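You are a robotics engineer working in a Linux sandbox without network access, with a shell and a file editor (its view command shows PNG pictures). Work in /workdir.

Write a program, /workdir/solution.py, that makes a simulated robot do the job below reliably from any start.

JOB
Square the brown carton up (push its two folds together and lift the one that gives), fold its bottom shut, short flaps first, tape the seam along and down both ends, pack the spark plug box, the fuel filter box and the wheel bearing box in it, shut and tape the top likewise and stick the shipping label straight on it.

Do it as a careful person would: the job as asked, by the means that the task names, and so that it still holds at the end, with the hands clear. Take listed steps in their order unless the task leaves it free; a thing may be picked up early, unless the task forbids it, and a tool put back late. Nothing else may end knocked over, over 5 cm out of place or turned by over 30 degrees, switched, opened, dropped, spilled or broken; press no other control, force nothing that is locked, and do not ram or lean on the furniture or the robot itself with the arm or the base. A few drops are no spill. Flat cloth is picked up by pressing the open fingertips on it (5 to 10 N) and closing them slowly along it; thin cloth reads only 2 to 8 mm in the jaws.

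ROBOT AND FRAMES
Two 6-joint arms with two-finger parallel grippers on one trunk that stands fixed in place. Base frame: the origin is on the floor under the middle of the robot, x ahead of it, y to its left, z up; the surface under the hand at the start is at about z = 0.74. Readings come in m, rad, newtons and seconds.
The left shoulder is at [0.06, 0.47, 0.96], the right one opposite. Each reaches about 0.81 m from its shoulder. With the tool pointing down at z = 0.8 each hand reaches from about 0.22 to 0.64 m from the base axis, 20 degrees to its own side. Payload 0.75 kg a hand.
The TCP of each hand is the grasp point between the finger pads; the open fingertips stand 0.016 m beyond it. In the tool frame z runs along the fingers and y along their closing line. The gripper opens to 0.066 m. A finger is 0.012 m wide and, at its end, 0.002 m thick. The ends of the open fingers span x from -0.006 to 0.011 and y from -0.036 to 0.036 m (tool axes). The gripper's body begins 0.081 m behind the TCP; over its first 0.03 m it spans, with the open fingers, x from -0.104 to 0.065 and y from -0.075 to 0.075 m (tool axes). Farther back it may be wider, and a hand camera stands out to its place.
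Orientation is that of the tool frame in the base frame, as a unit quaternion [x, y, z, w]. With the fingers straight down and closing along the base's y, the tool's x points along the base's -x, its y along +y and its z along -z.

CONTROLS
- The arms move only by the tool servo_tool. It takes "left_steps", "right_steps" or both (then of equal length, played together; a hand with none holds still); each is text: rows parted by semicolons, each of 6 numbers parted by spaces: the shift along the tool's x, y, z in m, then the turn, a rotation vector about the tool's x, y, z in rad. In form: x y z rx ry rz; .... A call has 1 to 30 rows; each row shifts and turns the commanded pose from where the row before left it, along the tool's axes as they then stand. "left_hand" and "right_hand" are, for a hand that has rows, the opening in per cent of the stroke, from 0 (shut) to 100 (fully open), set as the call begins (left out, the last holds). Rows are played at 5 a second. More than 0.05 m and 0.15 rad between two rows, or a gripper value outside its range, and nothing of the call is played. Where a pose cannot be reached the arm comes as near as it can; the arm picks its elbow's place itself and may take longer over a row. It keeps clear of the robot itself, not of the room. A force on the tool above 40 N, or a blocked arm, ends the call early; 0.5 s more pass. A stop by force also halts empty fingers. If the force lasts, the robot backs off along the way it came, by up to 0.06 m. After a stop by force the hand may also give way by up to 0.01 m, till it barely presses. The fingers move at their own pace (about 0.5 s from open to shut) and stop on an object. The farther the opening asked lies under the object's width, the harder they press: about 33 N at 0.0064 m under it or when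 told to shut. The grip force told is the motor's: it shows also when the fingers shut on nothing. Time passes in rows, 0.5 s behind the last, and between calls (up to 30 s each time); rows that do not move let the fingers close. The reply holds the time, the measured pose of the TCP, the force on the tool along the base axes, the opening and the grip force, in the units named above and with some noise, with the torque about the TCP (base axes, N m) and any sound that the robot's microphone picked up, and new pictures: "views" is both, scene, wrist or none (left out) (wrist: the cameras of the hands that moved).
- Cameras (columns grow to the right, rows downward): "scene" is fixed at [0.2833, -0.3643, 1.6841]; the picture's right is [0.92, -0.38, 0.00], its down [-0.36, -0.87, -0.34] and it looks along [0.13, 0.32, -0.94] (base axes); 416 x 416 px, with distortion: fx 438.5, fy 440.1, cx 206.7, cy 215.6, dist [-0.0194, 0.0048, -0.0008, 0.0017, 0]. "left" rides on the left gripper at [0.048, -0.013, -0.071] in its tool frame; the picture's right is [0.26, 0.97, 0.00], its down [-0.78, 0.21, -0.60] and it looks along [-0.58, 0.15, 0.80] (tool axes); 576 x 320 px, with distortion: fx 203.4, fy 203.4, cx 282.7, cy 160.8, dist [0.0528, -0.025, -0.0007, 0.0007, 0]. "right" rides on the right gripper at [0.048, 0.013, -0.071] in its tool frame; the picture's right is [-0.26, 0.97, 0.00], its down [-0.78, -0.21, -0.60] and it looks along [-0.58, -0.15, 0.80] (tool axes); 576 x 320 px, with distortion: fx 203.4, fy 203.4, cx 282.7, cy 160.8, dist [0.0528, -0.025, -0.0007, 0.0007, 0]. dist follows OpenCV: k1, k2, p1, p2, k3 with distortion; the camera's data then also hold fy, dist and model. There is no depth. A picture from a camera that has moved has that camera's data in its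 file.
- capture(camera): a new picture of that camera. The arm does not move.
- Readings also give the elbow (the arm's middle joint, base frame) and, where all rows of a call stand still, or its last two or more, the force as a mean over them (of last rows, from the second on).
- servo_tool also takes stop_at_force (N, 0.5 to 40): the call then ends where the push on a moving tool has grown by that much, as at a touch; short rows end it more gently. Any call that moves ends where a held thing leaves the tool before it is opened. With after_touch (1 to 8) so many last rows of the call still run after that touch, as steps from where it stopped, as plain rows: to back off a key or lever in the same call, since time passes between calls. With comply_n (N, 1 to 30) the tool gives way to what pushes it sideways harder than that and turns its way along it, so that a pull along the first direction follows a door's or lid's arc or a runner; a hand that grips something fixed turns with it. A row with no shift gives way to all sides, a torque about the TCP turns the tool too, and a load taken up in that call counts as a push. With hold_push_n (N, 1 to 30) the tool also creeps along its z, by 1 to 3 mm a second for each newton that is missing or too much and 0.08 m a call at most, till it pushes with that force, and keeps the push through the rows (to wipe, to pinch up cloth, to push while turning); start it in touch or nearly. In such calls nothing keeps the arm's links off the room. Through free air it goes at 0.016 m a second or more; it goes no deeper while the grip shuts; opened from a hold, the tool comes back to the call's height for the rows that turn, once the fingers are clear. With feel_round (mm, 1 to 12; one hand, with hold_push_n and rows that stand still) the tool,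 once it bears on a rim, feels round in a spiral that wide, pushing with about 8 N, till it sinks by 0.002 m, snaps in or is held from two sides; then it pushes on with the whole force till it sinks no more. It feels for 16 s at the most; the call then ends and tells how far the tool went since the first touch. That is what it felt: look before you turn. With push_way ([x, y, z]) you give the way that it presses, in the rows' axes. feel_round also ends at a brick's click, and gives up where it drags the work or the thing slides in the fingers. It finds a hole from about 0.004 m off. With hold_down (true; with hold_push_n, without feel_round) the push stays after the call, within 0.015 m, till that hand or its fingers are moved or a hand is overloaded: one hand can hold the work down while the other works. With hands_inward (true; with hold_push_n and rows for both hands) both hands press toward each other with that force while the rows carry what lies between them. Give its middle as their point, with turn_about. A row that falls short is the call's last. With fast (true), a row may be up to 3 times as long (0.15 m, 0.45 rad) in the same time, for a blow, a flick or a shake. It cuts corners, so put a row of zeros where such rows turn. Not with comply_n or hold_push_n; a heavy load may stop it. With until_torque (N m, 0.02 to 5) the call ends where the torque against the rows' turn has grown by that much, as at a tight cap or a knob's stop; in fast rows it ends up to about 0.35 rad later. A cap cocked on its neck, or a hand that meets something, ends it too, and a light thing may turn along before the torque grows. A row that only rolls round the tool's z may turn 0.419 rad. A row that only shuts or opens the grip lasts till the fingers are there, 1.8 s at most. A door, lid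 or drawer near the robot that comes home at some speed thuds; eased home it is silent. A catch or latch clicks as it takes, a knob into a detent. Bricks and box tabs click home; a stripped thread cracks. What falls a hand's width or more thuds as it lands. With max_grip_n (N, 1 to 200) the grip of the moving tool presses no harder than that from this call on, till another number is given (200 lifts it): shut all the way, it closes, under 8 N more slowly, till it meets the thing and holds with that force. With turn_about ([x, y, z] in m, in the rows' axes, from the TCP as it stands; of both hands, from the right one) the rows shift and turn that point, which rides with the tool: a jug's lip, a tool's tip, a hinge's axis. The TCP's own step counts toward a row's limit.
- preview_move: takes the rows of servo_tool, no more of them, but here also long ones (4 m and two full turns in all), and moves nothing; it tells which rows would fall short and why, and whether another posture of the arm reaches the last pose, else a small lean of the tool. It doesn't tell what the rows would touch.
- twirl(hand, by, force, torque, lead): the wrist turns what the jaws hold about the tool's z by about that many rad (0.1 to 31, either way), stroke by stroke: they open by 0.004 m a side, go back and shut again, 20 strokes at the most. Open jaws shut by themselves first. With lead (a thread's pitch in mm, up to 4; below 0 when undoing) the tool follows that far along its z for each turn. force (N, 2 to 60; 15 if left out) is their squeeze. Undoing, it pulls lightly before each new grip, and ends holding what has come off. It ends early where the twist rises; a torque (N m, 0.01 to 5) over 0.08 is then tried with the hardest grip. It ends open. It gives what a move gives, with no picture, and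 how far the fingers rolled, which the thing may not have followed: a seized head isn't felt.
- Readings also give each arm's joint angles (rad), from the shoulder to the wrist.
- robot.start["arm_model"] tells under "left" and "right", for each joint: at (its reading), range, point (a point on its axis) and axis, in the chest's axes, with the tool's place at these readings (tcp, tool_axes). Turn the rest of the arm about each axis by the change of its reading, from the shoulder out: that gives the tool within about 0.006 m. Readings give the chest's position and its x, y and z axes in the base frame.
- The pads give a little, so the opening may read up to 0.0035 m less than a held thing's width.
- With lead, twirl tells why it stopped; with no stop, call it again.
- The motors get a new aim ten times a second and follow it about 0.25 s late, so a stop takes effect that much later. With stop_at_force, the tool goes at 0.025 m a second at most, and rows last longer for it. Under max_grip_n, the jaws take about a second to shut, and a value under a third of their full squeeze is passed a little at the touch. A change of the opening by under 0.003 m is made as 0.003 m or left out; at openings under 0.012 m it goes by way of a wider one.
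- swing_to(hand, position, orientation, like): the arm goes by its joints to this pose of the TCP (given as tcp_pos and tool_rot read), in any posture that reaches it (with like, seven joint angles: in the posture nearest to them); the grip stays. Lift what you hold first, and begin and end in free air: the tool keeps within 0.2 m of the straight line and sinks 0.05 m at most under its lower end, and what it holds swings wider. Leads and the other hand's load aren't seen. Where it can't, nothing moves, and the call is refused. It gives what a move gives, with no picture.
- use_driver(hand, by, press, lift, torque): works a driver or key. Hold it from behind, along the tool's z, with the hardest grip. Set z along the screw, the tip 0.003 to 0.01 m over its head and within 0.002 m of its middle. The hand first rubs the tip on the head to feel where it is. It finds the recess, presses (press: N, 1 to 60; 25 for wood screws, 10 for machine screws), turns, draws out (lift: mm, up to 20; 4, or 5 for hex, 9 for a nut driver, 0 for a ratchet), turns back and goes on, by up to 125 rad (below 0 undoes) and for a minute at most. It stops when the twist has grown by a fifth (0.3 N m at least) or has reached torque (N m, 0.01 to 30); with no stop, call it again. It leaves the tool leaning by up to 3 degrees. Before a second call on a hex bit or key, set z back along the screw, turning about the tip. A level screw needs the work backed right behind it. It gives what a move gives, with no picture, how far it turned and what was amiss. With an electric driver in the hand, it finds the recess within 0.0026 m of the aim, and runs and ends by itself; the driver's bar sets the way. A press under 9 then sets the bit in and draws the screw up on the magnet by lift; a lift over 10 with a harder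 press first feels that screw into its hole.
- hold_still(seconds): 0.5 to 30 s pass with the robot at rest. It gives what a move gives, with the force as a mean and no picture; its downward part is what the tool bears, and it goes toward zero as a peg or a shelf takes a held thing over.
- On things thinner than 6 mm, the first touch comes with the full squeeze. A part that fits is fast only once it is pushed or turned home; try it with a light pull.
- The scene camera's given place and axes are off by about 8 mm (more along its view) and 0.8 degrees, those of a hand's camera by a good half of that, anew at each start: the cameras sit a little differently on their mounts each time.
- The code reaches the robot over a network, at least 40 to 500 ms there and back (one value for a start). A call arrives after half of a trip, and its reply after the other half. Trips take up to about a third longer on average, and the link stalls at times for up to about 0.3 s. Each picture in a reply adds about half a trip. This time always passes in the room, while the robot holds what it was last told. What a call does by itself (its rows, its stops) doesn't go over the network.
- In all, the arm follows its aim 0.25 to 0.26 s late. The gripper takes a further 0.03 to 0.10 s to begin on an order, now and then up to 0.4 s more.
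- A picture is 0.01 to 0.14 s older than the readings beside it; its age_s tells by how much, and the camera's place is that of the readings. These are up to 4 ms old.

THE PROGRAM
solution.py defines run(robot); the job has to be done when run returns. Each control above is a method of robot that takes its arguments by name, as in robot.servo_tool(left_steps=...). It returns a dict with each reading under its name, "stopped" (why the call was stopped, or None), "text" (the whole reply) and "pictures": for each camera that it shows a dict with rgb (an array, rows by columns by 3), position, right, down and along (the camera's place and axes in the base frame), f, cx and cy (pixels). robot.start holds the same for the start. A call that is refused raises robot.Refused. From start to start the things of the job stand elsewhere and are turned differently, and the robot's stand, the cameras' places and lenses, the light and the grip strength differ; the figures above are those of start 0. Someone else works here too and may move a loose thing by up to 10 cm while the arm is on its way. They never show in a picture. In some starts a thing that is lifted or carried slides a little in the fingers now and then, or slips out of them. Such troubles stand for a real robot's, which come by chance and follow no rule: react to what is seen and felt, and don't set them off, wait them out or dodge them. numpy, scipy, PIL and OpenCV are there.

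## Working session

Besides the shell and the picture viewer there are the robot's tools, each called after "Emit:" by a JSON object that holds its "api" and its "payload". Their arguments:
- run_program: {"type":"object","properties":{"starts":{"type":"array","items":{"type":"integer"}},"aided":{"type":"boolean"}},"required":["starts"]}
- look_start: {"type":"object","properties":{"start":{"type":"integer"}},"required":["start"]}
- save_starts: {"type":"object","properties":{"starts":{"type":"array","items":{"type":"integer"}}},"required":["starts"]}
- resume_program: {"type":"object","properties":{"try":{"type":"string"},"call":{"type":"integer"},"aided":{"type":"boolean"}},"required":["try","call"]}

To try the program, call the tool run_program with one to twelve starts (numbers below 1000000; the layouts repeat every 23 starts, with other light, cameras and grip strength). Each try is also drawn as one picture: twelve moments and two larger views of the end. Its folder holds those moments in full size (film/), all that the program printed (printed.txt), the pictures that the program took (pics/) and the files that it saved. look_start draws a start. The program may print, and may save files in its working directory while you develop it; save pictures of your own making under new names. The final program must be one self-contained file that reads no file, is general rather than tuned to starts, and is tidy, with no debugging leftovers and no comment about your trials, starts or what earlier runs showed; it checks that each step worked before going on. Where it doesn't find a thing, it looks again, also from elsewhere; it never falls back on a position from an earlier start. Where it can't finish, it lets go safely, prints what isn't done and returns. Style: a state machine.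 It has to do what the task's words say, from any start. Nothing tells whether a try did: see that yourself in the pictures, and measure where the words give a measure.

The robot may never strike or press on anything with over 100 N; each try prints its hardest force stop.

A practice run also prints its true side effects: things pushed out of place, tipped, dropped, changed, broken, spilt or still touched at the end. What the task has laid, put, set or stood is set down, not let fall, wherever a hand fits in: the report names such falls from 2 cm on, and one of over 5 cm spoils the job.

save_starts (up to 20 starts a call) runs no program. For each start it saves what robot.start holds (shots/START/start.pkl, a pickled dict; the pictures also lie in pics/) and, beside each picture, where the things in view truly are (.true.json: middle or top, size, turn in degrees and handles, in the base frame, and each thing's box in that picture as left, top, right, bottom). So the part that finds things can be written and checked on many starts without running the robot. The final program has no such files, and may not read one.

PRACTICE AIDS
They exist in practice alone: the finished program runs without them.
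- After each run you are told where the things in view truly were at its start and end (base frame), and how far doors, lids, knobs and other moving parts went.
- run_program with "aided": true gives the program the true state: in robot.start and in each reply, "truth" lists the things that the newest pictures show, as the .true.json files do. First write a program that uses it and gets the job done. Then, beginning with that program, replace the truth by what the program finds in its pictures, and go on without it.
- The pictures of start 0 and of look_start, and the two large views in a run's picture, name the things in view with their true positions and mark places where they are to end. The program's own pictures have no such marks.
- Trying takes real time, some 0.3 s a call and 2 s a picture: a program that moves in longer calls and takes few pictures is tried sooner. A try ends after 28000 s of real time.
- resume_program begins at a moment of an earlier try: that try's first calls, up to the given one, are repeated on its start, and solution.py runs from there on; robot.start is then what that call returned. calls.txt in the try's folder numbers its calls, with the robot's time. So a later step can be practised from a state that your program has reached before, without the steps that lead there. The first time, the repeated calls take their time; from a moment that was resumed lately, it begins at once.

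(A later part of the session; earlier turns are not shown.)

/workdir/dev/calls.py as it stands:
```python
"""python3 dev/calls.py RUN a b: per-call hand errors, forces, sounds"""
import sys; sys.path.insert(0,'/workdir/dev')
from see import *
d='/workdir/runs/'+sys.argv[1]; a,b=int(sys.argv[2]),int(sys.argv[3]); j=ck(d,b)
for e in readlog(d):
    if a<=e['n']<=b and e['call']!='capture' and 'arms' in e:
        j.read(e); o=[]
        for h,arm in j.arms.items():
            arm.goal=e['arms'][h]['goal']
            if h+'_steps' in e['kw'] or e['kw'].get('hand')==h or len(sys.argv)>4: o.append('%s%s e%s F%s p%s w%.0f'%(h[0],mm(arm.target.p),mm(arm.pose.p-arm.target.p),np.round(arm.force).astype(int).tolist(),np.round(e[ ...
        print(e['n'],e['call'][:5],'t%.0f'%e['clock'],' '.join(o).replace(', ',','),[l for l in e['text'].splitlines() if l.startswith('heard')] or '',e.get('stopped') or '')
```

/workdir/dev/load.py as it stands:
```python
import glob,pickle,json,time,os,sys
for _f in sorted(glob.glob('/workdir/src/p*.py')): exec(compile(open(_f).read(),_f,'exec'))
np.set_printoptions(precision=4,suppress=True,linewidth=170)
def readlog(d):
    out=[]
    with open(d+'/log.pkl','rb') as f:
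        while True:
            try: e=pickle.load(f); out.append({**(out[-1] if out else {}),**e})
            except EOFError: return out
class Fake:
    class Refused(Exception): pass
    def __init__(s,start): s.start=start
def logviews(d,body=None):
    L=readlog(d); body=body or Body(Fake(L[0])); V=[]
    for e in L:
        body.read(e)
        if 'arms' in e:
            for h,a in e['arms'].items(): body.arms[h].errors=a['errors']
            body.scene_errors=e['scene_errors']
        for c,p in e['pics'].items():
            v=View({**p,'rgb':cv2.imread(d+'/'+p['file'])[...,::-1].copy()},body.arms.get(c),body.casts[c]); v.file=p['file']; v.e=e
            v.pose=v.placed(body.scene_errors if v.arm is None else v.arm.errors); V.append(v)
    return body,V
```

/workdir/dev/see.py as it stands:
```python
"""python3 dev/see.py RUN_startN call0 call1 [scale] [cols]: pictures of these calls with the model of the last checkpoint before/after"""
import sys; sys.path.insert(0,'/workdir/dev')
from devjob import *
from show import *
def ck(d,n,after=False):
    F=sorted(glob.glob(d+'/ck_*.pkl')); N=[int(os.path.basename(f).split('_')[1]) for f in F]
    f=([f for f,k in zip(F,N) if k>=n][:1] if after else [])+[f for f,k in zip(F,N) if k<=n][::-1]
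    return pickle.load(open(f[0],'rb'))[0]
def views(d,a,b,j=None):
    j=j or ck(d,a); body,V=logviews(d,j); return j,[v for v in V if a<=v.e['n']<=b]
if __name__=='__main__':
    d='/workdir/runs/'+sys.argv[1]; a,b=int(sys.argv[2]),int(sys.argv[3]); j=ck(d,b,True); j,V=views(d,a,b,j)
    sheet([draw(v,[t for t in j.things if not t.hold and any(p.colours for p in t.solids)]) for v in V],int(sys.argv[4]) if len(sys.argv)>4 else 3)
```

```bash
cd /workdir; cat src/p7_carton.py src/p4_things.py
```

```text
# ---------------------------------------------------------------- squaring, turning and folding the carton

LANE = flat(0.43, 0.025, 0, TABLE)                # where the carton is opened and tumbled
WORK = {"bottom": flat(0.375, 0.035, 34 * DEG, TABLE), "packing": flat(0.345, 0.022, 25 * DEG, TABLE),
        "top": flat(0.423, 0.064, 42.5 * DEG, TABLE)}

# Stations of forks_on_folds. The tube is opened well past square, as it springs back, and then rolled onto an end wall.
OPENING = np.array([(8, 0, -0.035, 12, 2, 21, 0), (14, 0, -0.035, 13, 3, 16, 0), (22, 0, -0.035, 15, 4, 10, 0),
                    (30, 0, -0.035, 17, 6, 7, 0), (45, 4, -0.044, 22, 8, 4, 0), (60, 11, -0.052, 27, 8, 3, 0),
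                    (90, 22, -0.09, 36, 8, 3, 0), (115, 35, -0.11, 44, 12, 3, 0), (130, 41, -0.12, 50, 16, 3, 0),
                    (138, 45, -0.13, 54, 20, 4, 0.001), (136, 55, -0.1, 46, 28, 5, 0.002),
                    (136, 66, -0.065, 37, 37, 5, 0.002), (134, 76, -0.02, 30, 44, 5, 0.002),
                    (120, 78, 0, 30, 44, 3, 0.001), (104, 82, 0.04, 28, 44, 2, 0), (88, 85, 0.068, 28, 42, 1, -0.001)])
LANDING = LANE @ Pose(0.058 * Y)                  # where that crease ends up
FORK_TRIES = ((12, 1, 22), (9, 3, 25), (15, 0, 25))   # tilts of the left and right fingers, and push
# Where along its fold the right hand may stand, and its opening there.
FORK_SEATS = ((0, STROKE), (0.012, 0.054), (-0.012, 0.054), (0, 0.04), (0.02, 0.04), (-0.02, 0.04), (0.028, 0.024), (-0.028, 0.024))
SQUEEZE, LIFT = 14.0, 0.015
SQUEEZE_SHEAR = 2 * DEG                           # what the squeeze itself does to an open carton
SPLAY = {"bottom": (45, 22), "top": (115, 63)}    # how far the long flaps are bent outward, and where they stay


class Folder(Cell):
    """The states that work on the carton itself. Each returns the name of the next."""

    carton = spares_board = None
    boxes = ()                                    # those that are not yet packed
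    end = "bottom"                                # the end that is being worked on
    shorts_down = False
    attempt = 0                                   # how often the present state has been entered before
    failed = None                                 # the state in which the carton was last seen to be amiss

    def flaps(self, *which):
        return self.carton.shape[list(which)] / DEG

    @property
    def splayed(self):
        return self.flaps(LEFT, RIGHT).max() < 14 - SPLAY[self.end][1]

    @property
    def loose(self):
        """Whether no flap keeps the carton square."""
        return self.end == "bottom" and not self.shorts_down

    @property
    def bench(self):
        """Where the carton has to stand for what comes next."""
        return WORK["packing" if self.end == "top" and (self.boxes or self.splayed) else self.end]

    def astray(self, leeway):
        shift, swing = self.footing().gap(self.bench)
        return max(shift / 0.01, swing / (2.5 * DEG)) > leeway

    def fork_room(self, place, shift=0.0, width=STROKE):
        """How much room the hands have at the folds of a flat carton that lies at the place."""
        gaps = []
        for arm, tilt, frame, opening, spared in zip(self.both, FORK_TRIES[0], (place, place @ Pose(shift * X)),
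                                                     (STROKE, width), (None, self.spares_board)):
            poses = [fork(arm.side, frame, arm.side * 0.19, 0.004 * (arm.side < 0), tilt)[0], forks_on_folds(arm.side, frame, *OPENING[4])[0]]
            if min(arm.room(pose, 1) for pose in poses) < 0.15:
                return -1.0
            solids = self.obstacles(self.carton, self.table, spared)
            gaps += [self.clearance(arm, [arm.ik(pose, 1) for pose in poses], solids, opening).min()]
        return min(gaps)

    def best_seat(self):
        return max(FORK_SEATS, key=lambda seat: min(self.fork_room(self.carton.pose, *seat), 0.005) + 0.03 * seat[1])

    def best_place(self):
        """The place near by that leaves most room at the folds, and that the flat carton can be slid to."""
        now, outline = self.carton.pose, lattice((-0.126, -0.185, 0.003), (0.126, 0.185, 0.003))
        solids = self.obstacles(self.carton, self.table)

        def gaps(place):
            return np.array([solid.distance((place @ outline) * (1, 1, 0) + solid.frame.p[2] * Z).min() for solid in solids])

        def worth(place):
            shift, swing = now.gap(place)
            return min(self.fork_room(place), 0.012) - 0.03 * shift - 0.004 * swing - 0.02 * abs(place.p[0] - 0.45)

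        allowed = np.minimum(gaps(now) - 0.001, 0.003)
        places = [flat(x, y, yaw * DEG, TABLE) for x in (0.42, 0.45, 0.48)
                  for y in now.p[1] + np.arange(-0.06, 0.061, 0.006) for yaw in range(-20, 21, 5)]
        for place in sorted(places, key=worth, reverse=True):
            if all((gaps(now.toward(place, t)) > allowed).all() for t in (0.25, 0.5, 0.75, 1)):
                return place
        return now

    def make_room(self):
        """Slides the flat carton along the table if the fingers cannot get behind both of its folds."""
        blank, hands = self.carton, self.both
        if self.fork_room(blank.pose, *self.best_seat()) > 0.002 - 0.002 * self.attempt:
            return "square"
        self.approach(blank, lambda: {arm: dragging(arm.side, blank.pose, 0.05)[0] for arm in hands}, 1,
                      left_hand=100, right_hand=100)
        start, goal = blank.pose, self.best_place()
        self.follow(hands, dragging, [(start, 0.01)], speed=0.08)
        self.follow(hands, dragging, [(start,)], speed=0.02)
        self.press({arm: -9 * Z for arm in hands})
        beyond = start.toward(goal, 1.2)
        self.press({arm: dragging(arm.side, start, 0, 9, beyond)[1] for arm in hands}, 2)
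        self.follow(hands, dragging, [(start.toward(goal, t), 0, 9, beyond) for t in (0.25, 0.5, 0.75, 1)], speed=0.02, spin=0.2)
        self.expect(hands, 0.02, "the flat carton does not slide")
        self.press({arm: 0 * Z for arm in hands})
        self.follow(hands, dragging, [(goal, 0.05)], speed=0.08)
        blank.pose = goal
        self.find(blank, hands)
        return "make_room"

    def square(self):
        """Pushes the two folds together, lifts the right one, and leaves the opened tube on an end wall."""
        blank, hands = self.carton, self.both
        left_tilt, right_tilt, push = FORK_TRIES[self.attempt % len(FORK_TRIES)]
        shift, width = self.best_seat()

        def beside(side, out, left_up, right_up, force=0.0, left_down=0.0, right_down=0.0):
            if side > 0:
                return fork(1, blank.pose, out, left_up, left_tilt, force, left_down)
            return fork(-1, blank.pose @ Pose(shift * X), -out, right_up, right_tilt, force, right_down)

        def opening(side, way, *station):
            return forks_on_folds(side, blank.pose.toward(LANE, way) @ Pose(shift * X * (side < 0)), *station)

        self.approach(blank, lambda: {arm: beside(arm.side, 0.193, 0.05, 0.05)[0] for arm in hands}, 1,
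                      left_hand=100, right_hand=100 * width / STROKE)
        if self.fork_room(blank.pose, shift, width) < -0.002:
            raise Trouble("there is no room for the fingers behind the folds")
        self.follow(hands, beside, [(0.193, 0.016, 0.016)], speed=0.08)
        self.settle(*hands)
        self.follow(hands, beside, [(0.191, 0, 0.006)], speed=0.03)
        self.press({self.left: -7 * Z}, 3)
        self.follow(hands, beside, [(0.1835, -0.0015, 0.003, 0, 4, 2)], speed=0.02)
        self.press({arm: beside(arm.side, 0.1835, 0, 0, push, 9, 2)[1] for arm in hands})
        self.expect(hands, 0.01, "the fingers slid over a fold of the flat carton")
        self.follow(hands, beside, [(0.1835, -0.0015, 0.017, push, 9)], speed=0.01)
        self.expect(hands, 0.009, "the fold was not lifted")
        stations = np.column_stack([np.interp(range(len(OPENING)), (4, 8), (0, 1)), OPENING])
        for first, last in ((0, 3), (3, 5), (5, 9), (9, len(stations) - 1)):
            self.follow(hands, opening, make_interp_spline(range(len(stations)), stations, 1)(
                np.linspace(first, last, 3 * (last - first) + 1)), speed=0.04 if last < 6 else 0.06)
            self.expect(hands, 0.012, "the carton did not open between the hands")
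        self.move({self.left: [self.left.target.shifted(d) for d in (0.03 * Y, vec(0, 0.09, 0.03))],
                   self.right: [self.right.target.shifted(d) for d in (vec(0, -0.02, 0.01), vec(0, -0.06, 0.15))]}, speed=0.08)
        self.adopt(make_tube(LANDING))
        self.find(self.carton, hands)
        return "stand_up"

    def adopt(self, carton):
        """Takes this for the model of the carton from now on."""
        self.things[self.things.index(self.carton)] = self.carton = carton

    def footing(self):
        """Where the carton is on the table; for a lying one that leans, where it will be once it is squared."""
        K = self.carton.pose
        middle = K.p - 0.75 * END * K.R[2, 0] * K.R[:, 0]
        return flat(*middle[:2], math.atan2(-K.R[0, 1], K.R[1, 1]), TABLE)

    def carry(self, pitch, stops, lean):
        """Takes the carton between the hands as it lies at the pitch, and tips and turns it through the stops.

        Each stop is a place and a pitch. The lean turns the fingers about the line between the hands.
        """
        carton, hands = self.carton, self.both
        above = 0.032 * (self.end == "top")
        eaves = 0.05 * (self.end == "top" and self.splayed)
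        wide = 0.03 + eaves + END * abs(math.sin(carton.shape[0])) * (pitch != 0)

        def holding(side, place, pitch, lift=0.0, force=0.0, out=0.0, shear=0.0):
            middle = carton.stood(place, pitch).shifted(lift * Z) @ Pose((-side * SIDE * shear, 0, above))
            return palm(side, middle, lean, force, out)

        self.approach(carton, lambda: {arm: holding(arm.side, self.footing(), pitch, 0.015, out=wide)[0] for arm in hands},
                      -1, left_hand=100, right_hand=0)
        start = (self.footing(), pitch)
        shear = carton.shape[0] - SQUEEZE_SHEAR if pitch == 0 and self.loose else 0.0
        carton.shape[0] = 0
        self.follow(hands, holding, [(*start, 0, 0, out, shear) for out in (wide - 0.015, 0)], speed=0.03)
        self.press({arm: holding(arm.side, *start, 0, SQUEEZE)[1] for arm in hands})
        self.expect(hands, 0.012, "the carton is not between the hands")
        self.follow(hands, holding, [(*start, LIFT, SQUEEZE)], speed=0.04)
        for (a, first), (b, last) in zip([start, *stops], stops):
            self.follow(hands, holding, [(a.toward(b, t), first + t * (last - first), LIFT, SQUEEZE)
                                         for t in np.linspace(0.1, 1, 10)], speed=0.08, spin=0.4)
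            carton.pose = carton.stood(b, last)
            self.expect(hands, 0.012, "the carton slipped from between the hands")
        self.follow(hands, holding, [(*stops[-1], -0.001, SQUEEZE)], speed=0.02)
        self.press({arm: 0 * Z for arm in hands})
        self.follow(hands, holding, [(*stops[-1], 0.002, 0, 0.012), (*stops[-1], 0.035, 0, 0.03 + 1.2 * eaves)], speed=0.04)

    def stand_up(self):
        """Stands the lying carton up, with the end that points toward the robot on top."""
        self.carry(-90, [(LANE, -10), (self.bench, 0)], 15)
        self.find(self.carton, self.both)
        return "place"

    def place(self):
        """Sets the standing carton right if it is not square or not where the arms can work on it."""
        if self.astray(2 if self.loose else 1) or self.loose and abs(self.carton.shape[0]) > 5.5 * DEG:
            self.carry(0, [(self.bench, 0)], 0)
            self.find(self.carton, self.both)
            return "place"
        if self.shorts_down:
            return "fold_long"
        if not self.splayed:
            return "splay"
        return "fetch_box" if self.end == "top" and self.boxes else "fold_short"

    def lay_down(self):
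        """Tips the carton, whose bottom is taped, away from the robot, so that its top points toward it."""
        self.carry(0, [(LANE, 10), (LANE, 90)], -15)
        self.find(self.carton, self.both)
        return "turn_to_top"

    def turn_to_top(self):
        self.adopt(Carton(self.carton.pose @ Pose(R=ry(math.pi)), [0] * 5 + [90 * DEG] * 4))
        self.end, self.shorts_down = "top", False
        return "stand_up"

    def guesses(self):
        """How the carton may lie after the last failure, each way with the state that goes on from there."""
        if self.failed in ("make_room", "square"):
            return [("make_room", make_flat_carton(LANE)), ("stand_up", make_tube(LANDING))]
        shape, splay = self.carton.shape, -SPLAY[self.end][1]
        if self.failed == "stand_up":
            ways = [("stand_up", -90, shape), ("place", 0, shape)]
        elif self.failed == "lay_down":
            ways = [("turn_to_top", 90, shape), ("lay_down", 0, shape)]
        else:
            flaps = itertools.product([88], (splay, 35, 90)) if self.shorts_down else itertools.product((0, 45, 88), (0, splay))
            ways = [("place", 0, np.r_[shape[0], np.repeat(angles, 2) * DEG, shape[5:]]) for angles in flaps]
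        return [(state, Carton(self.carton.stood(self.footing(), pitch), shape)) for state, pitch, shape in ways]

    def find_carton(self):
        """Looks how the carton lies after something has gone wrong with it."""
        x, y, z = EYES_FAR[self.attempt % len(EYES_FAR)]
        views = self.look_at(LANE @ (0.1 * Z), {arm: (x, y * arm.side, z) for arm in self.both})
        guesses, shares = self.guesses(), []
        for _, guess in guesses:
            seek(guess, views, 0.12, 0.6)
            shares.append(refine(guess, views, self.obstacles(self.carton, self.table), guess.spread, Pose(guess.pose.p))[0])
        if max(shares) < 0.45:
            raise Trouble("the carton does not lie in any way that can be worked on")
        state, guess = guesses[np.argmax(shares)]
        self.adopt(guess)
        return state

    def bend(self, grip, stations, speed=0.04, within=0.011):
        """Leads both hands along the arcs of two flaps."""
        self.follow(self.both, grip, [(self.carton.pose, *np.atleast_1d(station)) for station in stations], speed=speed)
        self.expect(self.both, within, "a flap does not give")

    def rise(self, height):
        self.move({arm: arm.target.shifted(height * Z) for arm in self.both})

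    def splay(self):
        """Bends the long flaps outward, so that the hands have room over the opening."""
        carton, hands = self.carton, self.both
        self.approach(carton, lambda: {arm: splaying(arm.side, carton.pose, -3)[0].shifted(0.045 * Z) for arm in hands}, 1,
                      left_hand=0, right_hand=0)
        self.bend(splaying, [(-3, 0)], 0.06)
        self.settle(*hands)
        most, rest = SPLAY[self.end]
        self.bend(splaying, np.arange(5, most + 1, 10))
        self.pause(2)
        self.bend(splaying, [(angle, 0) for angle in np.linspace(most - 20, 0.5 * rest - 8, 4)], 0.06)
        self.rise(0.06)
        carton.shape[[LEFT, RIGHT]] = -rest * DEG
        self.find(carton, hands)
        if not self.splayed:
            raise Trouble("the long flaps did not stay open")
        return "place"

    def fold_short(self):
        """Folds both short flaps deep into the carton, so that they spring back no farther than level."""
        carton, hands = self.carton, self.both
        self.approach(carton, lambda: {arm: folding_short(arm.side, carton.pose, -10)[0].shifted(0.045 * Z) for arm in hands},
                      1, left_hand=0, right_hand=0)
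        self.bend(folding_short, [(-10, 0)], 0.08)
        self.settle(*hands)
        for angles in ((0, 15, 30, 45, 60), (75, 90, 105), (120, 135, 146, 156)):
            self.bend(folding_short, angles)
        self.pause(2.5)
        self.bend(folding_short, [(angle, 0) for angle in (120, 90, 55)], 0.05)
        self.rise(0.04)
        carton.shape[[NEAR, FAR]] = 88 * DEG
        self.find(carton, hands)
        if self.flaps(NEAR, FAR).min() < 76:
            raise Trouble("the short flaps did not stay down")
        self.shorts_down = True
        return "fold_long"

    def fold_long(self):
        """Folds the long flaps over the short ones and leaves the right hand on both."""
        carton, (left, right) = self.carton, self.both
        first = self.flaps(LEFT, RIGHT).min()
        self.approach(carton, lambda: {arm: folding_long(arm.side, carton.pose, first, 0, 0.02)[0].shifted(0.06 * Z)
                                       for arm in self.both}, 1, left_hand=0, right_hand=0)
        self.bend(folding_long, [(first, 0, 0.02)], 0.1)
        self.settle(left, right)
        self.bend(folding_long, [(first, 0.3), *np.linspace(min(first + 8, 90), 90, 13)], within=0.012)
        K = carton.pose
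        carton.shape[1:5] = 90 * DEG
        self.move({right: straddling(K, -0.015, 0.008)}, speed=0.005, right_hand=100)
        self.move({right: [straddling(K, -0.003, 0.008), straddling(K)]}, speed=0.02)
        self.press({right: -18 * Z, left: 0 * Z})
        self.move({left: left.target.back(0.1).shifted(0.05 * Z)}, left_hand=100)
        self.expect([right], 0.009, "the long flaps are not down")
        self.find(carton, [left])
        if self.flaps(LEFT, RIGHT).min() < 80:
            raise Trouble("a long flap got away from the fingers")
        if not self.astray(1.3):
            return "fetch_gun"
        self.press({right: 0 * Z})
        self.move({right: right.target.shifted(0.08 * Z)}, speed=0.05)
        carton.shape[[LEFT, RIGHT]] = 35 * DEG
        self.find(carton, self.both)
        return "place"


# ---------------------------------------------------------------- the things of the job

CARD = (TAN, ORANGE, WHITE)
END, SIDE, SHEET = 0.1115, 0.077, 0.00175        # middles of the carton's end and side walls; half the card's thickness
SHORT_HINGE, LONG_HINGE, FLAP = 0.0465, 0.0505, 0.075
LID = LONG_HINGE + SHEET                         # outer face of the shut long flaps
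NEAR, FAR, LEFT, RIGHT = range(1, 5)             # where the upper flaps' angles stand in the carton's shape


class Carton(Thing):
    """The squared carton: x runs along the seam, z toward the end that is being worked on.

    Its shape is the shear, then the inward angles of the four upper and of the four lower flaps.
    """

    taped = False                                # whether tape holds the upper flaps

    def __init__(self, pose, shape):
        super().__init__("carton", None, pose, 0.008)
        self.shape = np.array(shape, float)

    @property
    def spread(self):
        if self.pose.R[2, 2] < 0.5:
            return 0.02, 0.02, 0.003, 0.08, 0, 0.1, 0.08
        return (0.02, 0.02, 0, 0, 0, 0.1, 0.02) + (0 if self.taped else 0.2,) * 4

    def parts(self, shape):
        shear = shape[0]
        across = SIDE * (rz(shear) @ Y)
        walls = ((-END * X, math.pi + shear, SIDE, SHORT_HINGE), (END * X, shear, SIDE, SHORT_HINGE),
                 (across, math.pi / 2, END, LONG_HINGE), (-across, -math.pi / 2, END, LONG_HINGE))
        walls = [(Pose(middle, rz(yaw)), width, hinge) for middle, yaw, width, hinge in walls]
        parts = [Solid(wall, (SHEET, width + SHEET, hinge), CARD) for wall, width, hinge in walls]
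        for up, angles in ((1, shape[1:5]), (-1, shape[5:])):
            for (wall, width, hinge), angle in zip(walls, angles):
                frame = wall @ Pose(up * hinge * Z, ry(-up * angle)) @ Pose(up * FLAP / 2 * Z)
                parts.append(Solid(frame, (SHEET, width - 0.0045, FLAP / 2), CARD))
        return parts

    def stood(self, place, pitch):
        """Its pose when it is tipped about its y by the pitch and just touches the table at the place."""
        R = place.R @ ry(pitch * DEG)
        depth = -min((part.points(1.0) @ R[2]).min() for part in self.parts(self.shape))
        return Pose((*place.p[:2], TABLE + depth), R)


def make_tube(crease):
    """The opened carton as it springs back while it lies on an end wall that starts from this crease."""
    rise, shear = 78 * DEG, -12 * DEG
    return Carton(crease @ Pose(END * (rx(rise) @ Y) - SIDE * Y + SHEET * Z, rx(shear) @ ry(-90 * DEG)), [shear] + [0] * 8)


def make_flat_carton(place):
    return Thing("flat carton", [Solid(Pose(0.0055 * Z), (0.1245, 0.1825, 0.004), CARD)], place, 0.012)


def make_box(name, size, colours):
    return Thing(name, [Solid(Pose(), vec(*size) / 2, colours)], Pose((0, 0, BOARD_TOP + size[2] / 2)), 0.003)


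def make_gun():
    """The tape gun: its frame lies in the roller, x away from the handle, y toward the roll, z along the roller."""
    parts = [Solid(Pose((-0.2295, 0.033, 0)), (0.0645, 0.0103, 0.016), (RED,)),
             Solid(Pose((-0.106, 0.06, 0)), (0.036, 0.036, 0.0245), (RED,), 24),
             Solid(Pose((-0.106, 0.06, 0)), (0.053, 0.053, 0.024), (ORANGE, RED), 24),
             Solid(flat(-0.033, 0.034, -61 * DEG), (0.045, 0.0003, 0.024), (ORANGE, TAN)),
             Solid(Pose(), (0.012, 0.012, 0.027), sides=12),
             Solid(Pose((-0.124, 0.047, -0.0275)), (0.054, 0.029, 0.0015)),
             Solid(flat(-0.045, 0.028, -32 * DEG, -0.0275), (0.05, 0.016, 0.0015))]
    return Thing("tape gun", parts, Pose((0, 0, BOARD_TOP + 0.029)), 0.004)


def make_label():
    return Thing("label", [Solid(Pose(), (0.057, 0.038, 0.0002), (WHITE,))], Pose((0, 0, BOARD_TOP + 0.075)), 0.005)


def make_leaflet():
    """The leaflet on its stand; its frame lies in its lower edge."""
    sheet = Pose(R=ry(30 * DEG)) @ Pose(0.152 * Z)
    return Thing("leaflet", [Solid(sheet, (0.001, 0.21, 0.152), (WHITE, TAN))], Pose((0, 0, TABLE)), 0.015)


def block(name, place, size):
    """A plain box that stands at the place and only has to be kept clear of."""
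    return Thing(name, [Solid(Pose(size[2] / 2 * Z), vec(*size) / 2)], place)
```

```bash
cd /workdir; cat dev/lg.sh; ls; dev/lg.sh 102_start14 "." 1000 | grep -n "" | sed -n '/call 4[0-9][0-9]/,$p' | cut -c1-220 | tail -50
```

```text
#!/bin/bash
# dev/lg.sh RUN [grep pattern] [tail n]: logs of all starts of a run (default newest)
r=${1:-$(ls -d /workdir/runs/* | tail -1 | xargs basename | cut -d_ -f1)}
for d in $(ls -d /workdir/runs/${r}* | sort -V); do echo "--- $(basename $d)"; grep -E "${2:-.}" $d/log.txt | tail -${3:-1000} | cut -c1-${W:-200} | sed -E 's/, /,/g'; done
dev
kin0.py
pics
runs
shots
solution.py
src
start0
tab.py
v
123:== place top call 400 t709
124:== fetch_box top call 400 t709
125: 403 fit spark  ok v2 0.63/67 d2,2.0 [344,-319,759] h87.0 TRUE [346,-320,759] y-92
126: 407 fit spark  NO v2 0.00/75 d33,0.7 [377,-323,759] h87.7 TRUE [323,-233,759] y-92
127: 410 fit spark  NO v2 0.00/118 d29,0.3 [319,-332,759] h87.3 TRUE [323,-233,759] y-92
128: 410 fit spark  NO v2 0.11/18 d5,5.3 [324,-232,759] h83.2 TRUE [323,-233,759] y-92
129: 413 fit spark  NO v2 0.02/146 d17,0.7 [328,-316,759] h87.7 TRUE [323,-233,759] y-92
130: 413 fit spark  ok v2 0.92/137 d2,1.6 [320,-231,759] h88.7 TRUE [323,-233,759] y-92
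131: 417 fit spark  ok v2 0.89/38 d1,0.0 [319,-231,759] h88.7 TRUE [323,-233,759] y-92
132:== pack top call 422 t737
133: 427 fit carton ok v3 0.81/406 d1,0.1 [338,17,792] h23.3 [2,0,1,-62,-64] TRUE [344,17,792] h22.6 s2.5 Bb90 Bt-64 Fb90 Ft-64 Lb90
134: 428 gauge [1,-1,-1] [-0.1,-1.0,0.0] [] TRUE [3,-4,0] yaw-0 tilt0
135: 435 fit carton ok v3 0.82/438 d0,0.1 [338,17,792] h23.4 [2,0,1,-62,-64] TRUE [344,17,792] h22.6 s2.5 Bb90 Bt-64 Fb90 Ft-64 Lb90
136:== place top call 436 t757
137:== fetch_box top call 436 t757
138: 439 fit fuel f ok v2 0.66/76 d1,1.0 [418,-345,763] h-90.2 TRUE [420,-347,763] y-92
139: 445 fit fuel f ok v2 0.90/51 d2,1.0 [419,-346,763] h-91.2 TRUE [420,-347,763] y-92
140:== pack top call 449 t776
141: 454 fit carton ok v3 0.74/393 d0,0.1 [338,17,792] h23.3 [2,1,1,-62,-64] TRUE [344,17,792] h22.6 s2.5 Bb90 Bt-64 Fb90 Ft-64 Lb90 Rb90
142: 455 gauge [-2,0,2] [0.0,-0.6,0.1] [] TRUE [0,-4,5] yaw-1 tilt0
143: 462 fit carton ok v3 0.79/427 d3,0.3 [339,14,792] h23.6 [2,1,1,-62,-64] TRUE [344,14,792] h22.9 s2.5 Bb90 Bt-64 Fb90 Ft-64 Lb90
144:== place top call 463 t798
145:  #464 stops so far: 1
146:  #464 stopped in row 20 (left hand): the arm was blocked (arm near the robot's body); the commanded pose is now the measured one
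147:TROUBLE place top call 464 the move was stopped: stopped in row 20 (left hand): the arm was blocked (arm near the robot's body); the commanded pose is now the measured one ['p7_carton.py",line 201,i
148:TRUE [344,14,792] h22.9 s2.5 Bb90 Bt-64 Fb90 Ft-64 Rb90
149:  #468 stops so far: 1
150:  #469 stops so far: 1
151:  #470 stops so far: 1
152:  #471 stops so far: 1
153:  #472 stops so far: 1
154:  #473 stops so far: 1
155:== find_carton top call 473 t816
156:  #474 stops so far: 1
157:  #478 stops so far: 1
158:== place top call 478 t826
159:  #479 stops so far: 1
160:TROUBLE place top call 479 swing_to was refused: it found no way there; nothing moved ['p9_machine.py",line 35,in step','p7_carton.py",line 201,in place','p7_carton.py",line 174,in carry']
161:TRUE [347,9,795] h48.1 s2.4 Bb90 Bt-92 Fb90 Ft-64 Lb90 Rb90 rise0/3
162:END t830 wall 978 calls 482 undone 3
```

```bash
cd /workdir; dev/lg.sh 102_start19 "." 1000 | cut -c1-220 | tail -48; cat dev/devjob.py
```

```text
 337 fit carton ok v3 0.71/714 d3,3.6 [427,24,854] h-2.2 [-4,90,90,92,91] TRUE [428,23,853] h-2.6 s2.2 Bb90 rise-87/0
== turn_to_top bottom call 338 t579
== stand_up top call 338 t579
 347 fit carton ok v3 0.67/385 d5,0.9 [428,26,850] h-3.0 [3,0,0,0,0] TRUE [428,23,853] h-2.6 s2.2 Bb90 Fb90 rise-87/0
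 359 fit carton ok v3 0.63/649 d2,0.9 [343,22,792] h24.1 [2,-1,1,2,-15] TRUE [344,20,792] h23.7 s2.2 Bb90 Fb90 Lb90
== place top call 360 t619
== splay top call 360 t619
 369 fit carton ok v3 0.60/446 d2,0.1 [345,23,792] h24.3 [2,-1,2,2,1] TRUE [344,20,792] h23.7 s2.2 Bb90 Fb90 Lb90 Rb90
 380 fit carton ok v3 0.76/625 d4,0.5 [342,20,792] h23.7 [2,-1,1,-63,-63] TRUE [342,18,792] h23.5 s2.3 Bb90 Bt-65 Fb90 Ft-64 Lb90
== place top call 381 t653
== fetch_box top call 381 t653
 384 fit spark  ok v2 0.66/73 d2,1.5 [307,-307,759] h-92.7 TRUE [305,-310,759] y-91
 388 fit spark  ok v2 0.89/27 d1,0.9 [306,-306,759] h-91.8 TRUE [305,-310,759] y-91
== pack top call 392 t670
 400 fit carton ok v3 0.76/450 d0,0.0 [342,20,792] h23.7 [3,1,1,-62,-65] TRUE [342,18,792] h23.5 s2.3 Bb90 Bt-65 Fb90 Ft-64 Lb90
 401 gauge [1,0,0] [0.1,-1.1,-0.5] [] TRUE [-3,-3,2] yaw-1 tilt0
 410 fit carton ok v3 0.74/484 d0,0.1 [342,20,792] h23.8 [3,1,1,-62,-65] TRUE [342,18,792] h23.5 s2.3 Bb90 Bt-65 Fb90 Ft-64 Lb90
== place top call 411 t696
== fetch_box top call 411 t696
 414 fit fuel f ok v2 0.66/96 d1,0.8 [381,-333,763] h-90.3 TRUE [379,-336,763] y-91
 418 fit fuel f ok v2 0.84/77 d0,0.7 [380,-333,763] h-91.0 TRUE [379,-336,763] y-91
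== pack top call 422 t712
 428 fit carton ok v3 0.67/459 d0,0.2 [342,20,792] h23.6 [3,1,1,-62,-65] TRUE [342,18,792] h23.5 s2.3 Bb90 Bt-65 Fb90 Ft-64 Lb90
 429 gauge [1,0,0] [-0.0,-0.9,-0.0] [] TRUE [-3,-2,4] yaw0 tilt0
 437 fit carton ok v3 0.78/468 d2,0.3 [342,18,792] h23.9 [3,1,1,-62,-65] TRUE [342,16,792] h23.8 s2.4 Bb90 Bt-65 Fb90 Ft-64 Lb90
== place top call 438 t735
== fetch_box top call 438 t735
 441 fit wheel  ok v2 0.97/37 d1,0.1 [389,-224,758] h88.9 TRUE [387,-226,758] y-91
 448 fit wheel  ok v2 0.79/29 d1,0.0 [388,-224,758] h88.9 TRUE [387,-226,758] y-91
== pack top call 455 t756
 460 fit carton ok v3 0.74/430 d1,0.0 [343,18,792] h24.0 [3,1,0,-62,-65] TRUE [342,16,792] h23.8 s2.4 Bb90 Bt-65 Fb90 Ft-64 Lb90
 461 gauge [2,1,0] [-0.1,0.2,-0.3] [] TRUE [-2,-1,2] yaw0 tilt0
 470 fit carton ok v3 0.73/450 d6,0.3 [347,21,792] h23.7 [3,1,0,-62,-65] TRUE [347,19,792] h23.5 s2.3 Bb90 Bt-65 Fb90 Ft-64 Lb90
== place top call 471 t778
== fold_short top call 471 t778
 478 fit carton ok v3 0.77/379 d0,0.1 [347,21,792] h23.7 [2,1,0,-64,-65] TRUE [347,19,792] h23.5 s2.3 Bb90 Bt-65 Ft-64 Lb90 Rb90
 483 exp a flap does not give: l[-5,-4,2] F[-9,10,4] r[3,1,4] F[-4,-8,7]
 492 fit carton ok v3 0.84/489 d1,0.1 [347,21,792] h23.6 [3,89,89,-63,-63] TRUE [347,20,792] h23.7 s2.2 Bt-65 Fb90 Ft-64 Lb90 Lt89 Rt89
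== fold_long top call 493 t811
 501 fit carton ok v3 0.82/538 d1,0.0 [346,21,792] h23.6 [2,90,87,-62,-62] TRUE [347,20,792] h23.7 s2.2 Bb90 Bt-65 Fb90 Ft-64 Lt89 Rb90 Rt89
 513 fit carton ok v2 0.73/386 d4,0.2 [345,25,792] h23.8 [3,91,90,92,91] TRUE [345,24,792] h23.9 s2.3 Bt90 Ft90 Lt90 Rt90
 519 fit carton ok v3 0.85/530 d1,0.3 [345,26,792] h24.1 [3,89,94,44,45] TRUE [344,24,792] h23.9 s2.8 Bt43 Fb90 Ft44 Lt89 Rb90 Rt89
== place top call 520 t851
 529 fit carton ok v3 0.81/378 d2,0.5 [343,25,792] h24.6 [3,87,89,44,44] TRUE [344,24,792] h23.9 s2.8 Bb90 Bt43 Fb90 Ft44 Lt89 Rb90 Rt89
 531 exp the carton is not betw: l[-5,16,15] F[-2,3,-5] r[-7,-4,4] F[-4,-5,3]
TROUBLE place top call 531 the carton is not between the hands ['p7_carton.py",line 201,in place','p7_carton.py",line 181,in carry','p1_core.py",line 471,in expect']
TRUE [344,24,792] h24.0 s2.4 Bb90 Bt43 Fb90 Ft44 Lt89 Rb90 Rt89
END t866 wall 977 calls 534 undone 2
"""Dev(Machine): logs, checkpoints per state (ck_<n>_<state>.pkl), resumes by clock+joints."""
from harness import *
import load
def mm(v): return np.round(np.asarray(v)*1000).astype(int).tolist()
def dg(v): return np.round(np.asarray(v)/DEG).astype(int).tolist()
def true_carton(T):
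    g=lambda n:T.get(('brown carton '+n).strip())
    W={n:vec(*g(n)['centre']) for n in ('','back wall','left wall','right wall') if g(n)}
    fl=' '.join('%s%s%.0f'%(w[2][0].upper(),w[3][0],t['now']) for n,t in sorted(T.items()) for w in [n.split()] if n.endswith('flap') and abs(t['now'])>3)
    if len(W)<3: return 'walls %d %s'%(len(W),fl)
    for a,b,c,d in (('','back wall','left wall','right wall'),('left wall','right wall','','back wall')):
        for a,b in ((a,b),(b,a)):
            if a not in W: W[a]=W[c]+W[d]-W[b]
    c=np.mean(list(W.values()),0); x=W['left wall']-W['right wall']; y=W['']-W['back wall']
    s=math.asin(np.clip(unit(x)@unit(y),-1,1))/DEG
    if abs(unit(x)[2])>0.03 or abs(unit(y)[2])>0.03: fl+=' rise%.0f/%.0f'%(math.asin(unit(x)[2])/DEG,math.asin(unit(y)[2])/DEG)
    if abs(unit(x)[2])<0.5: h=wrap(math.atan2(x[1],x[0]),math.pi)/DEG
    else: h=wrap(math.atan2(y[1],y[0])-math.pi/2,math.pi)/DEG
    return 'TRUE %s h%.1f s%.1f %s'%(mm(c),h,s,fl)
class Dev(Machine):
    STOP=None; RECOVER=False; QUIET=False
    def fit(s,thing,views):
        before=thing.pose; got=[]; real=load.refine
        def spy(*a,**k): r=real(*a,**k); got.append(r); got.append((thing.pose,thing.shape)); return r
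        load.refine=spy
        try: ok=super().fit(thing,views)
        finally: load.refine=real
        if s.state!='take_stock' or not ok:
            (sh,n),(P,S)=got[:2]; d,a=before.gap(P); T=s.robot.fresh; t=''
            if thing.name=='carton': t='%s %s'%(dg(S[:5]),true_carton(T))
            else:
                nm={'flat carton':'brown carton','tape gun':'red tape gun','label':'shipping label'}.get(thing.name,thing.name)
                tt=[v for k,v in T.items() if k.endswith(nm)]
                if tt: t='TRUE %s y%.0f'%(mm(tt[0]['centre']),tt[0]['yaw'])
            say(' %d fit %s %s v%d %.2f/%d d%.0f,%.1f %s h%.1f %s'%(s.robot.n,thing.name[:6],'ok' if ok else 'NO',len(views),sh,n,d*1000,a/DEG,mm(P.p),math.atan2(-P.R[0,1],P.R[1,1])/DEG,t))
        return ok
    def expect(s,arms,within,trouble):
        if max(a.miss for a in arms)>0.55*within:
            say(' %d exp %s: %s'%(s.robot.n,trouble[:22],' '.join('%s%s F%s'%(a.name[0],mm(a.pose.p-a.target.p),np.round(a.force).astype(int).tolist()) for a in arms)))
        super().expect(arms,within,trouble)
    def gauge(s,arm,spread):
        before=arm.held.hold; super().gauge(arm,spread); G=arm.pose@before; t=s.robot.fresh.get('red tape gun')
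        if arm.held is s.gun: tr=gun_off(G,true_gun(t,G)) if t else ''
        else:
            t=[v for k,v in s.robot.fresh.items() if k.endswith(arm.held.name)]
            tr='%s yaw%.0f tilt%.0f'%(mm(G.inv()@vec(*t[0]['centre'])),wrap(t[0]['yaw']*DEG-G.yaw,math.pi/2)/DEG,t[0]['tilt']) if t else ''
        say(' %d gauge'%s.robot.n,gun_off(G,arm.held.pose),dg(arm.held.shape),'TRUE',tr)
    def roll(s,*st,**k):
        super().roll(*st,**k); t=s.robot.fresh.get('red tape gun'); K=s.carton.pose; G=s.left.pose@s.gun.hold
        if t: G=true_gun(t,G)
        k=K.inv()@G; say(' %d roll'%s.robot.n,[round(float(x),3) for x in st[-1]],'T' if t else 'm',mm(k.p),'lean %.0f ax %s'%(math.atan2(-k.R[0,0],-k.R[2,0])/DEG,dg(k.R[[0,2],2])),'r',mm(s.right.pose.p-s.right.target.p))
    def tape_in(s,v):
        r=super().tape_in(v); keep=load.SEAM; d=np.arange(0.004,0.1,0.003); load.SEAM=np.r_[-END-SHEET-d,END+SHEET+d]
        try: f=super().tape_in(v).reshape(2,-1)
        finally: load.SEAM=keep
        if v.arm: say('  tape',v.arm.name[0],''.join('-.#'[int(x)+1] for x in r),'legs',[''.join('-.#'[int(x)+1] for x in row) for row in f if row.any()])
        return r
    TRACE={}
    def errs(s): return ' '.join('%s%s F%s'%(a.name[0],mm(a.pose.p-a.target.p),np.round(a.force).astype(int).tolist()) for a in s.both)
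    def follow(s,arms,grip,stations,**o):
        k,cams=s.TRACE.get(grip.__name__,(0,()))
        if not k: return super().follow(arms,grip,stations,**o)
        for i in range(0,len(stations),k):
            super().follow(arms,grip,stations[i:i+k],**o); e=s.errs()
            for c in cams: s.look(c)
            say(' %d tr'%s.robot.n,[round(float(x),3) for x in stations[i:i+k][-1] if np.isscalar(x)][:3],e,true_carton(s.robot.fresh))
    def checkpoint(s,name=None):
        if 'clock' not in s.robot.last: s.pause(0.5)
        px=s.robot; s.robot=None; e=px.last
        key=(round(e['clock'],2),tuple(np.round(s.left.q,3)),tuple(np.round(s.right.q,3)))
        fn='ck_%03d_%s.pkl'%(px.n,name or s.state); cls=s.__class__; s.__class__=Dev; pickle.dump((s,px.n),open(fn,'wb')); s.robot=px; s.__class__=cls
        with open('ck_index.txt','a') as f: f.write(json.dumps([key[0],key[1]+key[2],fn,px.n])+'\n')
    def step(s):
        if s.STOP and s.STOP(s): say('STOP before',s.state,s.end,'call',s.robot.n,'t%.0f'%s.robot.clock); s.state=None; return
        if s.robot.n: s.checkpoint()
        say('== %s %s call %d t%.0f'%(s.state,s.end,s.robot.n,s.robot.clock))
        super().step()
    def recover(s,trouble):
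        say('TROUBLE',s.state,s.end,'call',s.robot.n,trouble,[l.strip().split('/')[-1] for l in traceback.format_exc().splitlines() if '/src/p' in l][1:4])
        for c in ('scene','left','right'): s.look(c)
        say(true_carton(s.robot.fresh)); s.troubles=getattr(s,'troubles',0)+1
        if s.troubles>s.RECOVER: return None
        return super().recover(trouble)
def start(robot,cls=Dev):
    e=robot.start
    if e['clock']<0.5:
        px=Proxy(robot); j=cls(px); px.body=j; return j
    best=None
    for d,line in [(f.split('/')[-2],l) for f in sorted(glob.glob('/workdir/runs/*/ck_index.txt')) for l in open(f)]:
        t,q,fn,n=json.loads(line)
        qq=np.r_[np.delete(e['left_joint angles'],2),np.delete(e['right_joint angles'],2)] if 'left_joint angles' in e else np.array(q)
        miss=abs(t-e['clock'])+100*abs(qq-q).max()
        if best is None or miss<=best[0]: best=(miss,d,fn)
    j,n=pickle.load(open('/workdir/runs/%s/%s'%best[1:],'rb')); j.__class__=cls; j.troubles=0
    if 'blank' in j.__dict__ and j.carton is None: j.carton=j.blank
    if not hasattr(j,'undone'): j.visits=Counter(); j.undone=Machine(robot).undone
    px=Proxy(robot,n); j.robot=px; px.body=j; j.read(e); say('RESUMED',best); return j
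def go(robot,stop=None,recover=False,cls=Dev):
    try:
        j=start(robot,cls); cls.STOP=staticmethod(stop) if stop else None; cls.RECOVER=recover
        j.work(); say('END t%.0f wall %.0f calls %d'%(j.robot.clock,time.time()-j.robot.t0,j.robot.n),'undone',len(j.undone))
    except Exception: say(traceback.format_exc()[-1200:])
def true_gun(t,G):
    from scipy.optimize import least_squares
    def f(x):
        P=G@nudge(x)
        return np.r_[(P@vec(-0.141,0.05,0)-t['centre'])/0.0005,(P@vec(-0.234,0.033,0)-t['handles'][0])/0.0005,(math.acos(min(1,P.R[2,2]))/DEG-t['tilt'])/0.4,wrap(P.yaw-t['yaw']*DEG)/DEG/0.4*np.hypot(*P.R[:2,0]),x[3:]/0.1]
    return G@nudge(least_squares(f,np.zeros(6)).x)
def gun_off(G,P):
    D=G.inv()@P; return '%s %s'%(mm(D.p),np.round(rotvec(D.R)/DEG,1).tolist())
```

```bash
cd /workdir; ls runs/102_start14 | head -40; ls runs/102_start14/pics | tail -20; ls runs/102_start19/pics | tail; python3 dev/calls.py 102_start14 463 466 | cut -c1-600; cat dev/mont.py
```

```text
calls.txt
ck_044_make_room.pkl
ck_044_square.pkl
ck_070_stand_up.pkl
ck_092_place.pkl
ck_092_splay.pkl
ck_111_fold_short.pkl
ck_111_place.pkl
ck_134_fold_long.pkl
ck_151_fetch_gun.pkl
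ck_170_tape.pkl
ck_205_return_gun.pkl
ck_215_check_seam.pkl
ck_232_find_carton.pkl
ck_237_place.pkl
ck_257_fold_long.pkl
ck_257_place.pkl
ck_274_fetch_gun.pkl
ck_289_tape.pkl
ck_323_return_gun.pkl
ck_333_check_seam.pkl
ck_338_lay_down.pkl
ck_359_stand_up.pkl
ck_359_turn_to_top.pkl
ck_380_place.pkl
ck_380_splay.pkl
ck_400_fetch_box.pkl
ck_400_place.pkl
ck_422_pack.pkl
ck_436_fetch_box.pkl
ck_436_place.pkl
ck_449_pack.pkl
ck_463_place.pkl
ck_473_find_carton.pkl
ck_478_place.pkl
ck_index.txt
film
film.png
log.pkl
log.txt
496_right.json
496_right.png
499_scene.json
499_scene.png
500_left.json
500_left.png
501_right.json
501_right.png
509_scene.json
509_scene.png
510_left.json
510_left.png
511_right.json
511_right.png
515_scene.json
515_scene.png
516_left.json
516_left.png
517_right.json
517_right.png
565_left.json
565_left.png
566_right.json
566_right.png
569_scene.json
569_scene.png
570_left.json
570_left.png
571_right.json
571_right.png
463 hold_ t798   
464 servo t803 l[269,174,842] e[14,5,-13] F[-3,5,-8] p[0,0,0] w66 r[404,-147,842] e[-29,-31,24] F[9,4,-8] p[0,0,0] w0  stopped in row 20 (left hand): the arm was blocked (arm near the robot's body); the commanded pose is now the measured one
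import sys,cv2,numpy as np,glob,os
# usage: mont.py out scale cols files...
out,sc,cols=sys.argv[1],float(sys.argv[2]),int(sys.argv[3])
fs=[f for a in sys.argv[4:] for f in sorted(glob.glob(a))]
ims=[]
for f in fs:
    im=cv2.resize(cv2.imread(f),None,fx=sc,fy=sc,interpolation=cv2.INTER_CUBIC if sc>1 else cv2.INTER_AREA)
    cv2.putText(im,os.path.basename(f)[:-4],(3,14),0,0.5,(0,255,255),1); ims.append(im)
rows=[]
for i in range(0,len(ims),cols):
    r=ims[i:i+cols]; H=max(a.shape[0] for a in r)
    rows.append(np.hstack([np.pad(a,((0,H-a.shape[0]),(0,2),(0,0))) for a in r]))
W=max(r.shape[1] for r in rows)
im=np.vstack([np.pad(r,((0,2),(0,W-r.shape[1]),(0,0))) for r in rows])
cv2.imwrite(out,im); print(im.shape,len(fs))
```

```bash
cd /workdir; python3 dev/calls.py 102_start14 464 482 | cut -c1-300; python3 dev/calls.py 102_start19 521 532 | cut -c1-300; python3 dev/mont.py v/a.png 1 3 runs/102_start14/pics/499_scene.png runs/102_start14/pics/500_left.png runs/102_start14/pics/501_right.png runs/102_start19/pics/569_scene.png runs/102_start19/pics/570_left.png runs/102_start19/pics/571_right.png; cat dev/calls.py
```

```text
464 servo t803 l[269,174,842] e[14,5,-13] F[-3,5,-8] p[0,0,0] w66 r[404,-147,842] e[-29,-31,24] F[9,4,-8] p[0,0,0] w0  stopped in row 20 (left hand): the arm was blocked (arm near the robot's body); the commanded pose is now the measured one
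468 servo t806 l[283,179,830] e[1,0,0] F[-3,4,-8] p[0,0,0] w66  
469 servo t807 l[283,179,830] e[1,-1,1] F[-2,3,-9] p[0,0,0] w66  
470 servo t810 l[265,213,911] e[3,-2,5] F[4,-5,-9] p[0,0,0] w66  
471 servo t812 r[374,-179,868] e[-2,-1,6] F[8,3,-8] p[0,0,0] w0  
472 servo t813 r[374,-179,868] e[-3,-2,7] F[7,3,-7] p[0,0,0] w12  
473 servo t816 r[378,-218,946] e[-3,-2,6] F[1,2,-6] p[0,0,0] w12  
474 servo t819 l[343,211,1016] e[2,0,5] F[1,1,-6] p[0,0,0] w66 r[361,-162,1021] e[-3,-3,4] F[0,0,-4] p[0,0,0] w12  
478 hold_ t826   
479 servo t830 l[262,170,842] e[9,-6,5] F[4,-4,4] p[0,0,0] w66 r[391,-154,842] e[-1,-2,9] F[-7,-4,7] p[0,0,0] w0  
521 servo t855 l[294,139,842] e[0,1,-2] F[4,-3,4] p[0,0,0] w66 r[391,-89,842] e[0,1,2] F[-8,-4,6] p[0,0,0] w12  
522 swing t856 l[294,139,842] e[-1,1,-2] F[3,-2,-3] p[0,0,0] w66  
523 swing t858 r[391,-89,842] e[1,0,1] F[4,2,2] p[0,0,0] w1  
524 servo t859 l[294,139,842] e[1,-1,3] F[-3,5,-7] p[0,0,0] w66 r[391,-89,842] e[0,-1,0] F[2,2,3] p[0,0,0] w1  
525 servo t860 l[294,139,842] e[0,0,0] F[-3,2,6] p[0,0,0] w66  
526 servo t861 r[391,-89,842] e[1,0,-1] F[-8,-4,6] p[0,0,0] w1  
530 servo t864 l[304,111,827] e[-7,20,6] F[-2,4,7] p[0,0,0] w66 r[378,-62,827] e[8,-16,4] F[-7,-5,5] p[0,0,0] w1  
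531 servo t866 l[304,111,827] e[-5,16,15] F[-2,3,-5] p[6,-13,0] w66 r[378,-62,827] e[-7,-4,4] F[-4,-5,3] p[-6,13,0] w1  
(836, 1574, 3) 6
"""python3 dev/calls.py RUN a b: per-call hand errors, forces, sounds"""
import sys; sys.path.insert(0,'/workdir/dev')
from see import *
d='/workdir/runs/'+sys.argv[1]; a,b=int(sys.argv[2]),int(sys.argv[3]); j=ck(d,b)
for e in readlog(d):
    if a<=e['n']<=b and e['call']!='capture' and 'arms' in e:
        j.read(e); o=[]
        for h,arm in j.arms.items():
            arm.goal=e['arms'][h]['goal']
            if h+'_steps' in e['kw'] or e['kw'].get('hand')==h or len(sys.argv)>4: o.append('%s%s e%s F%s p%s w%.0f'%(h[0],mm(arm.target.p),mm(arm.pose.p-arm.target.p),np.round(arm.force).astype(int).tolist(),np.round(e['arms'][h]['push']).astype(int).tolist(),arm.width*1000))
        print(e['n'],e['call'][:5],'t%.0f'%e['clock'],' '.join(o).replace(', ',','),[l for l in e['text'].splitlines() if l.startswith('heard')] or '',e.get('stopped') or '')
```

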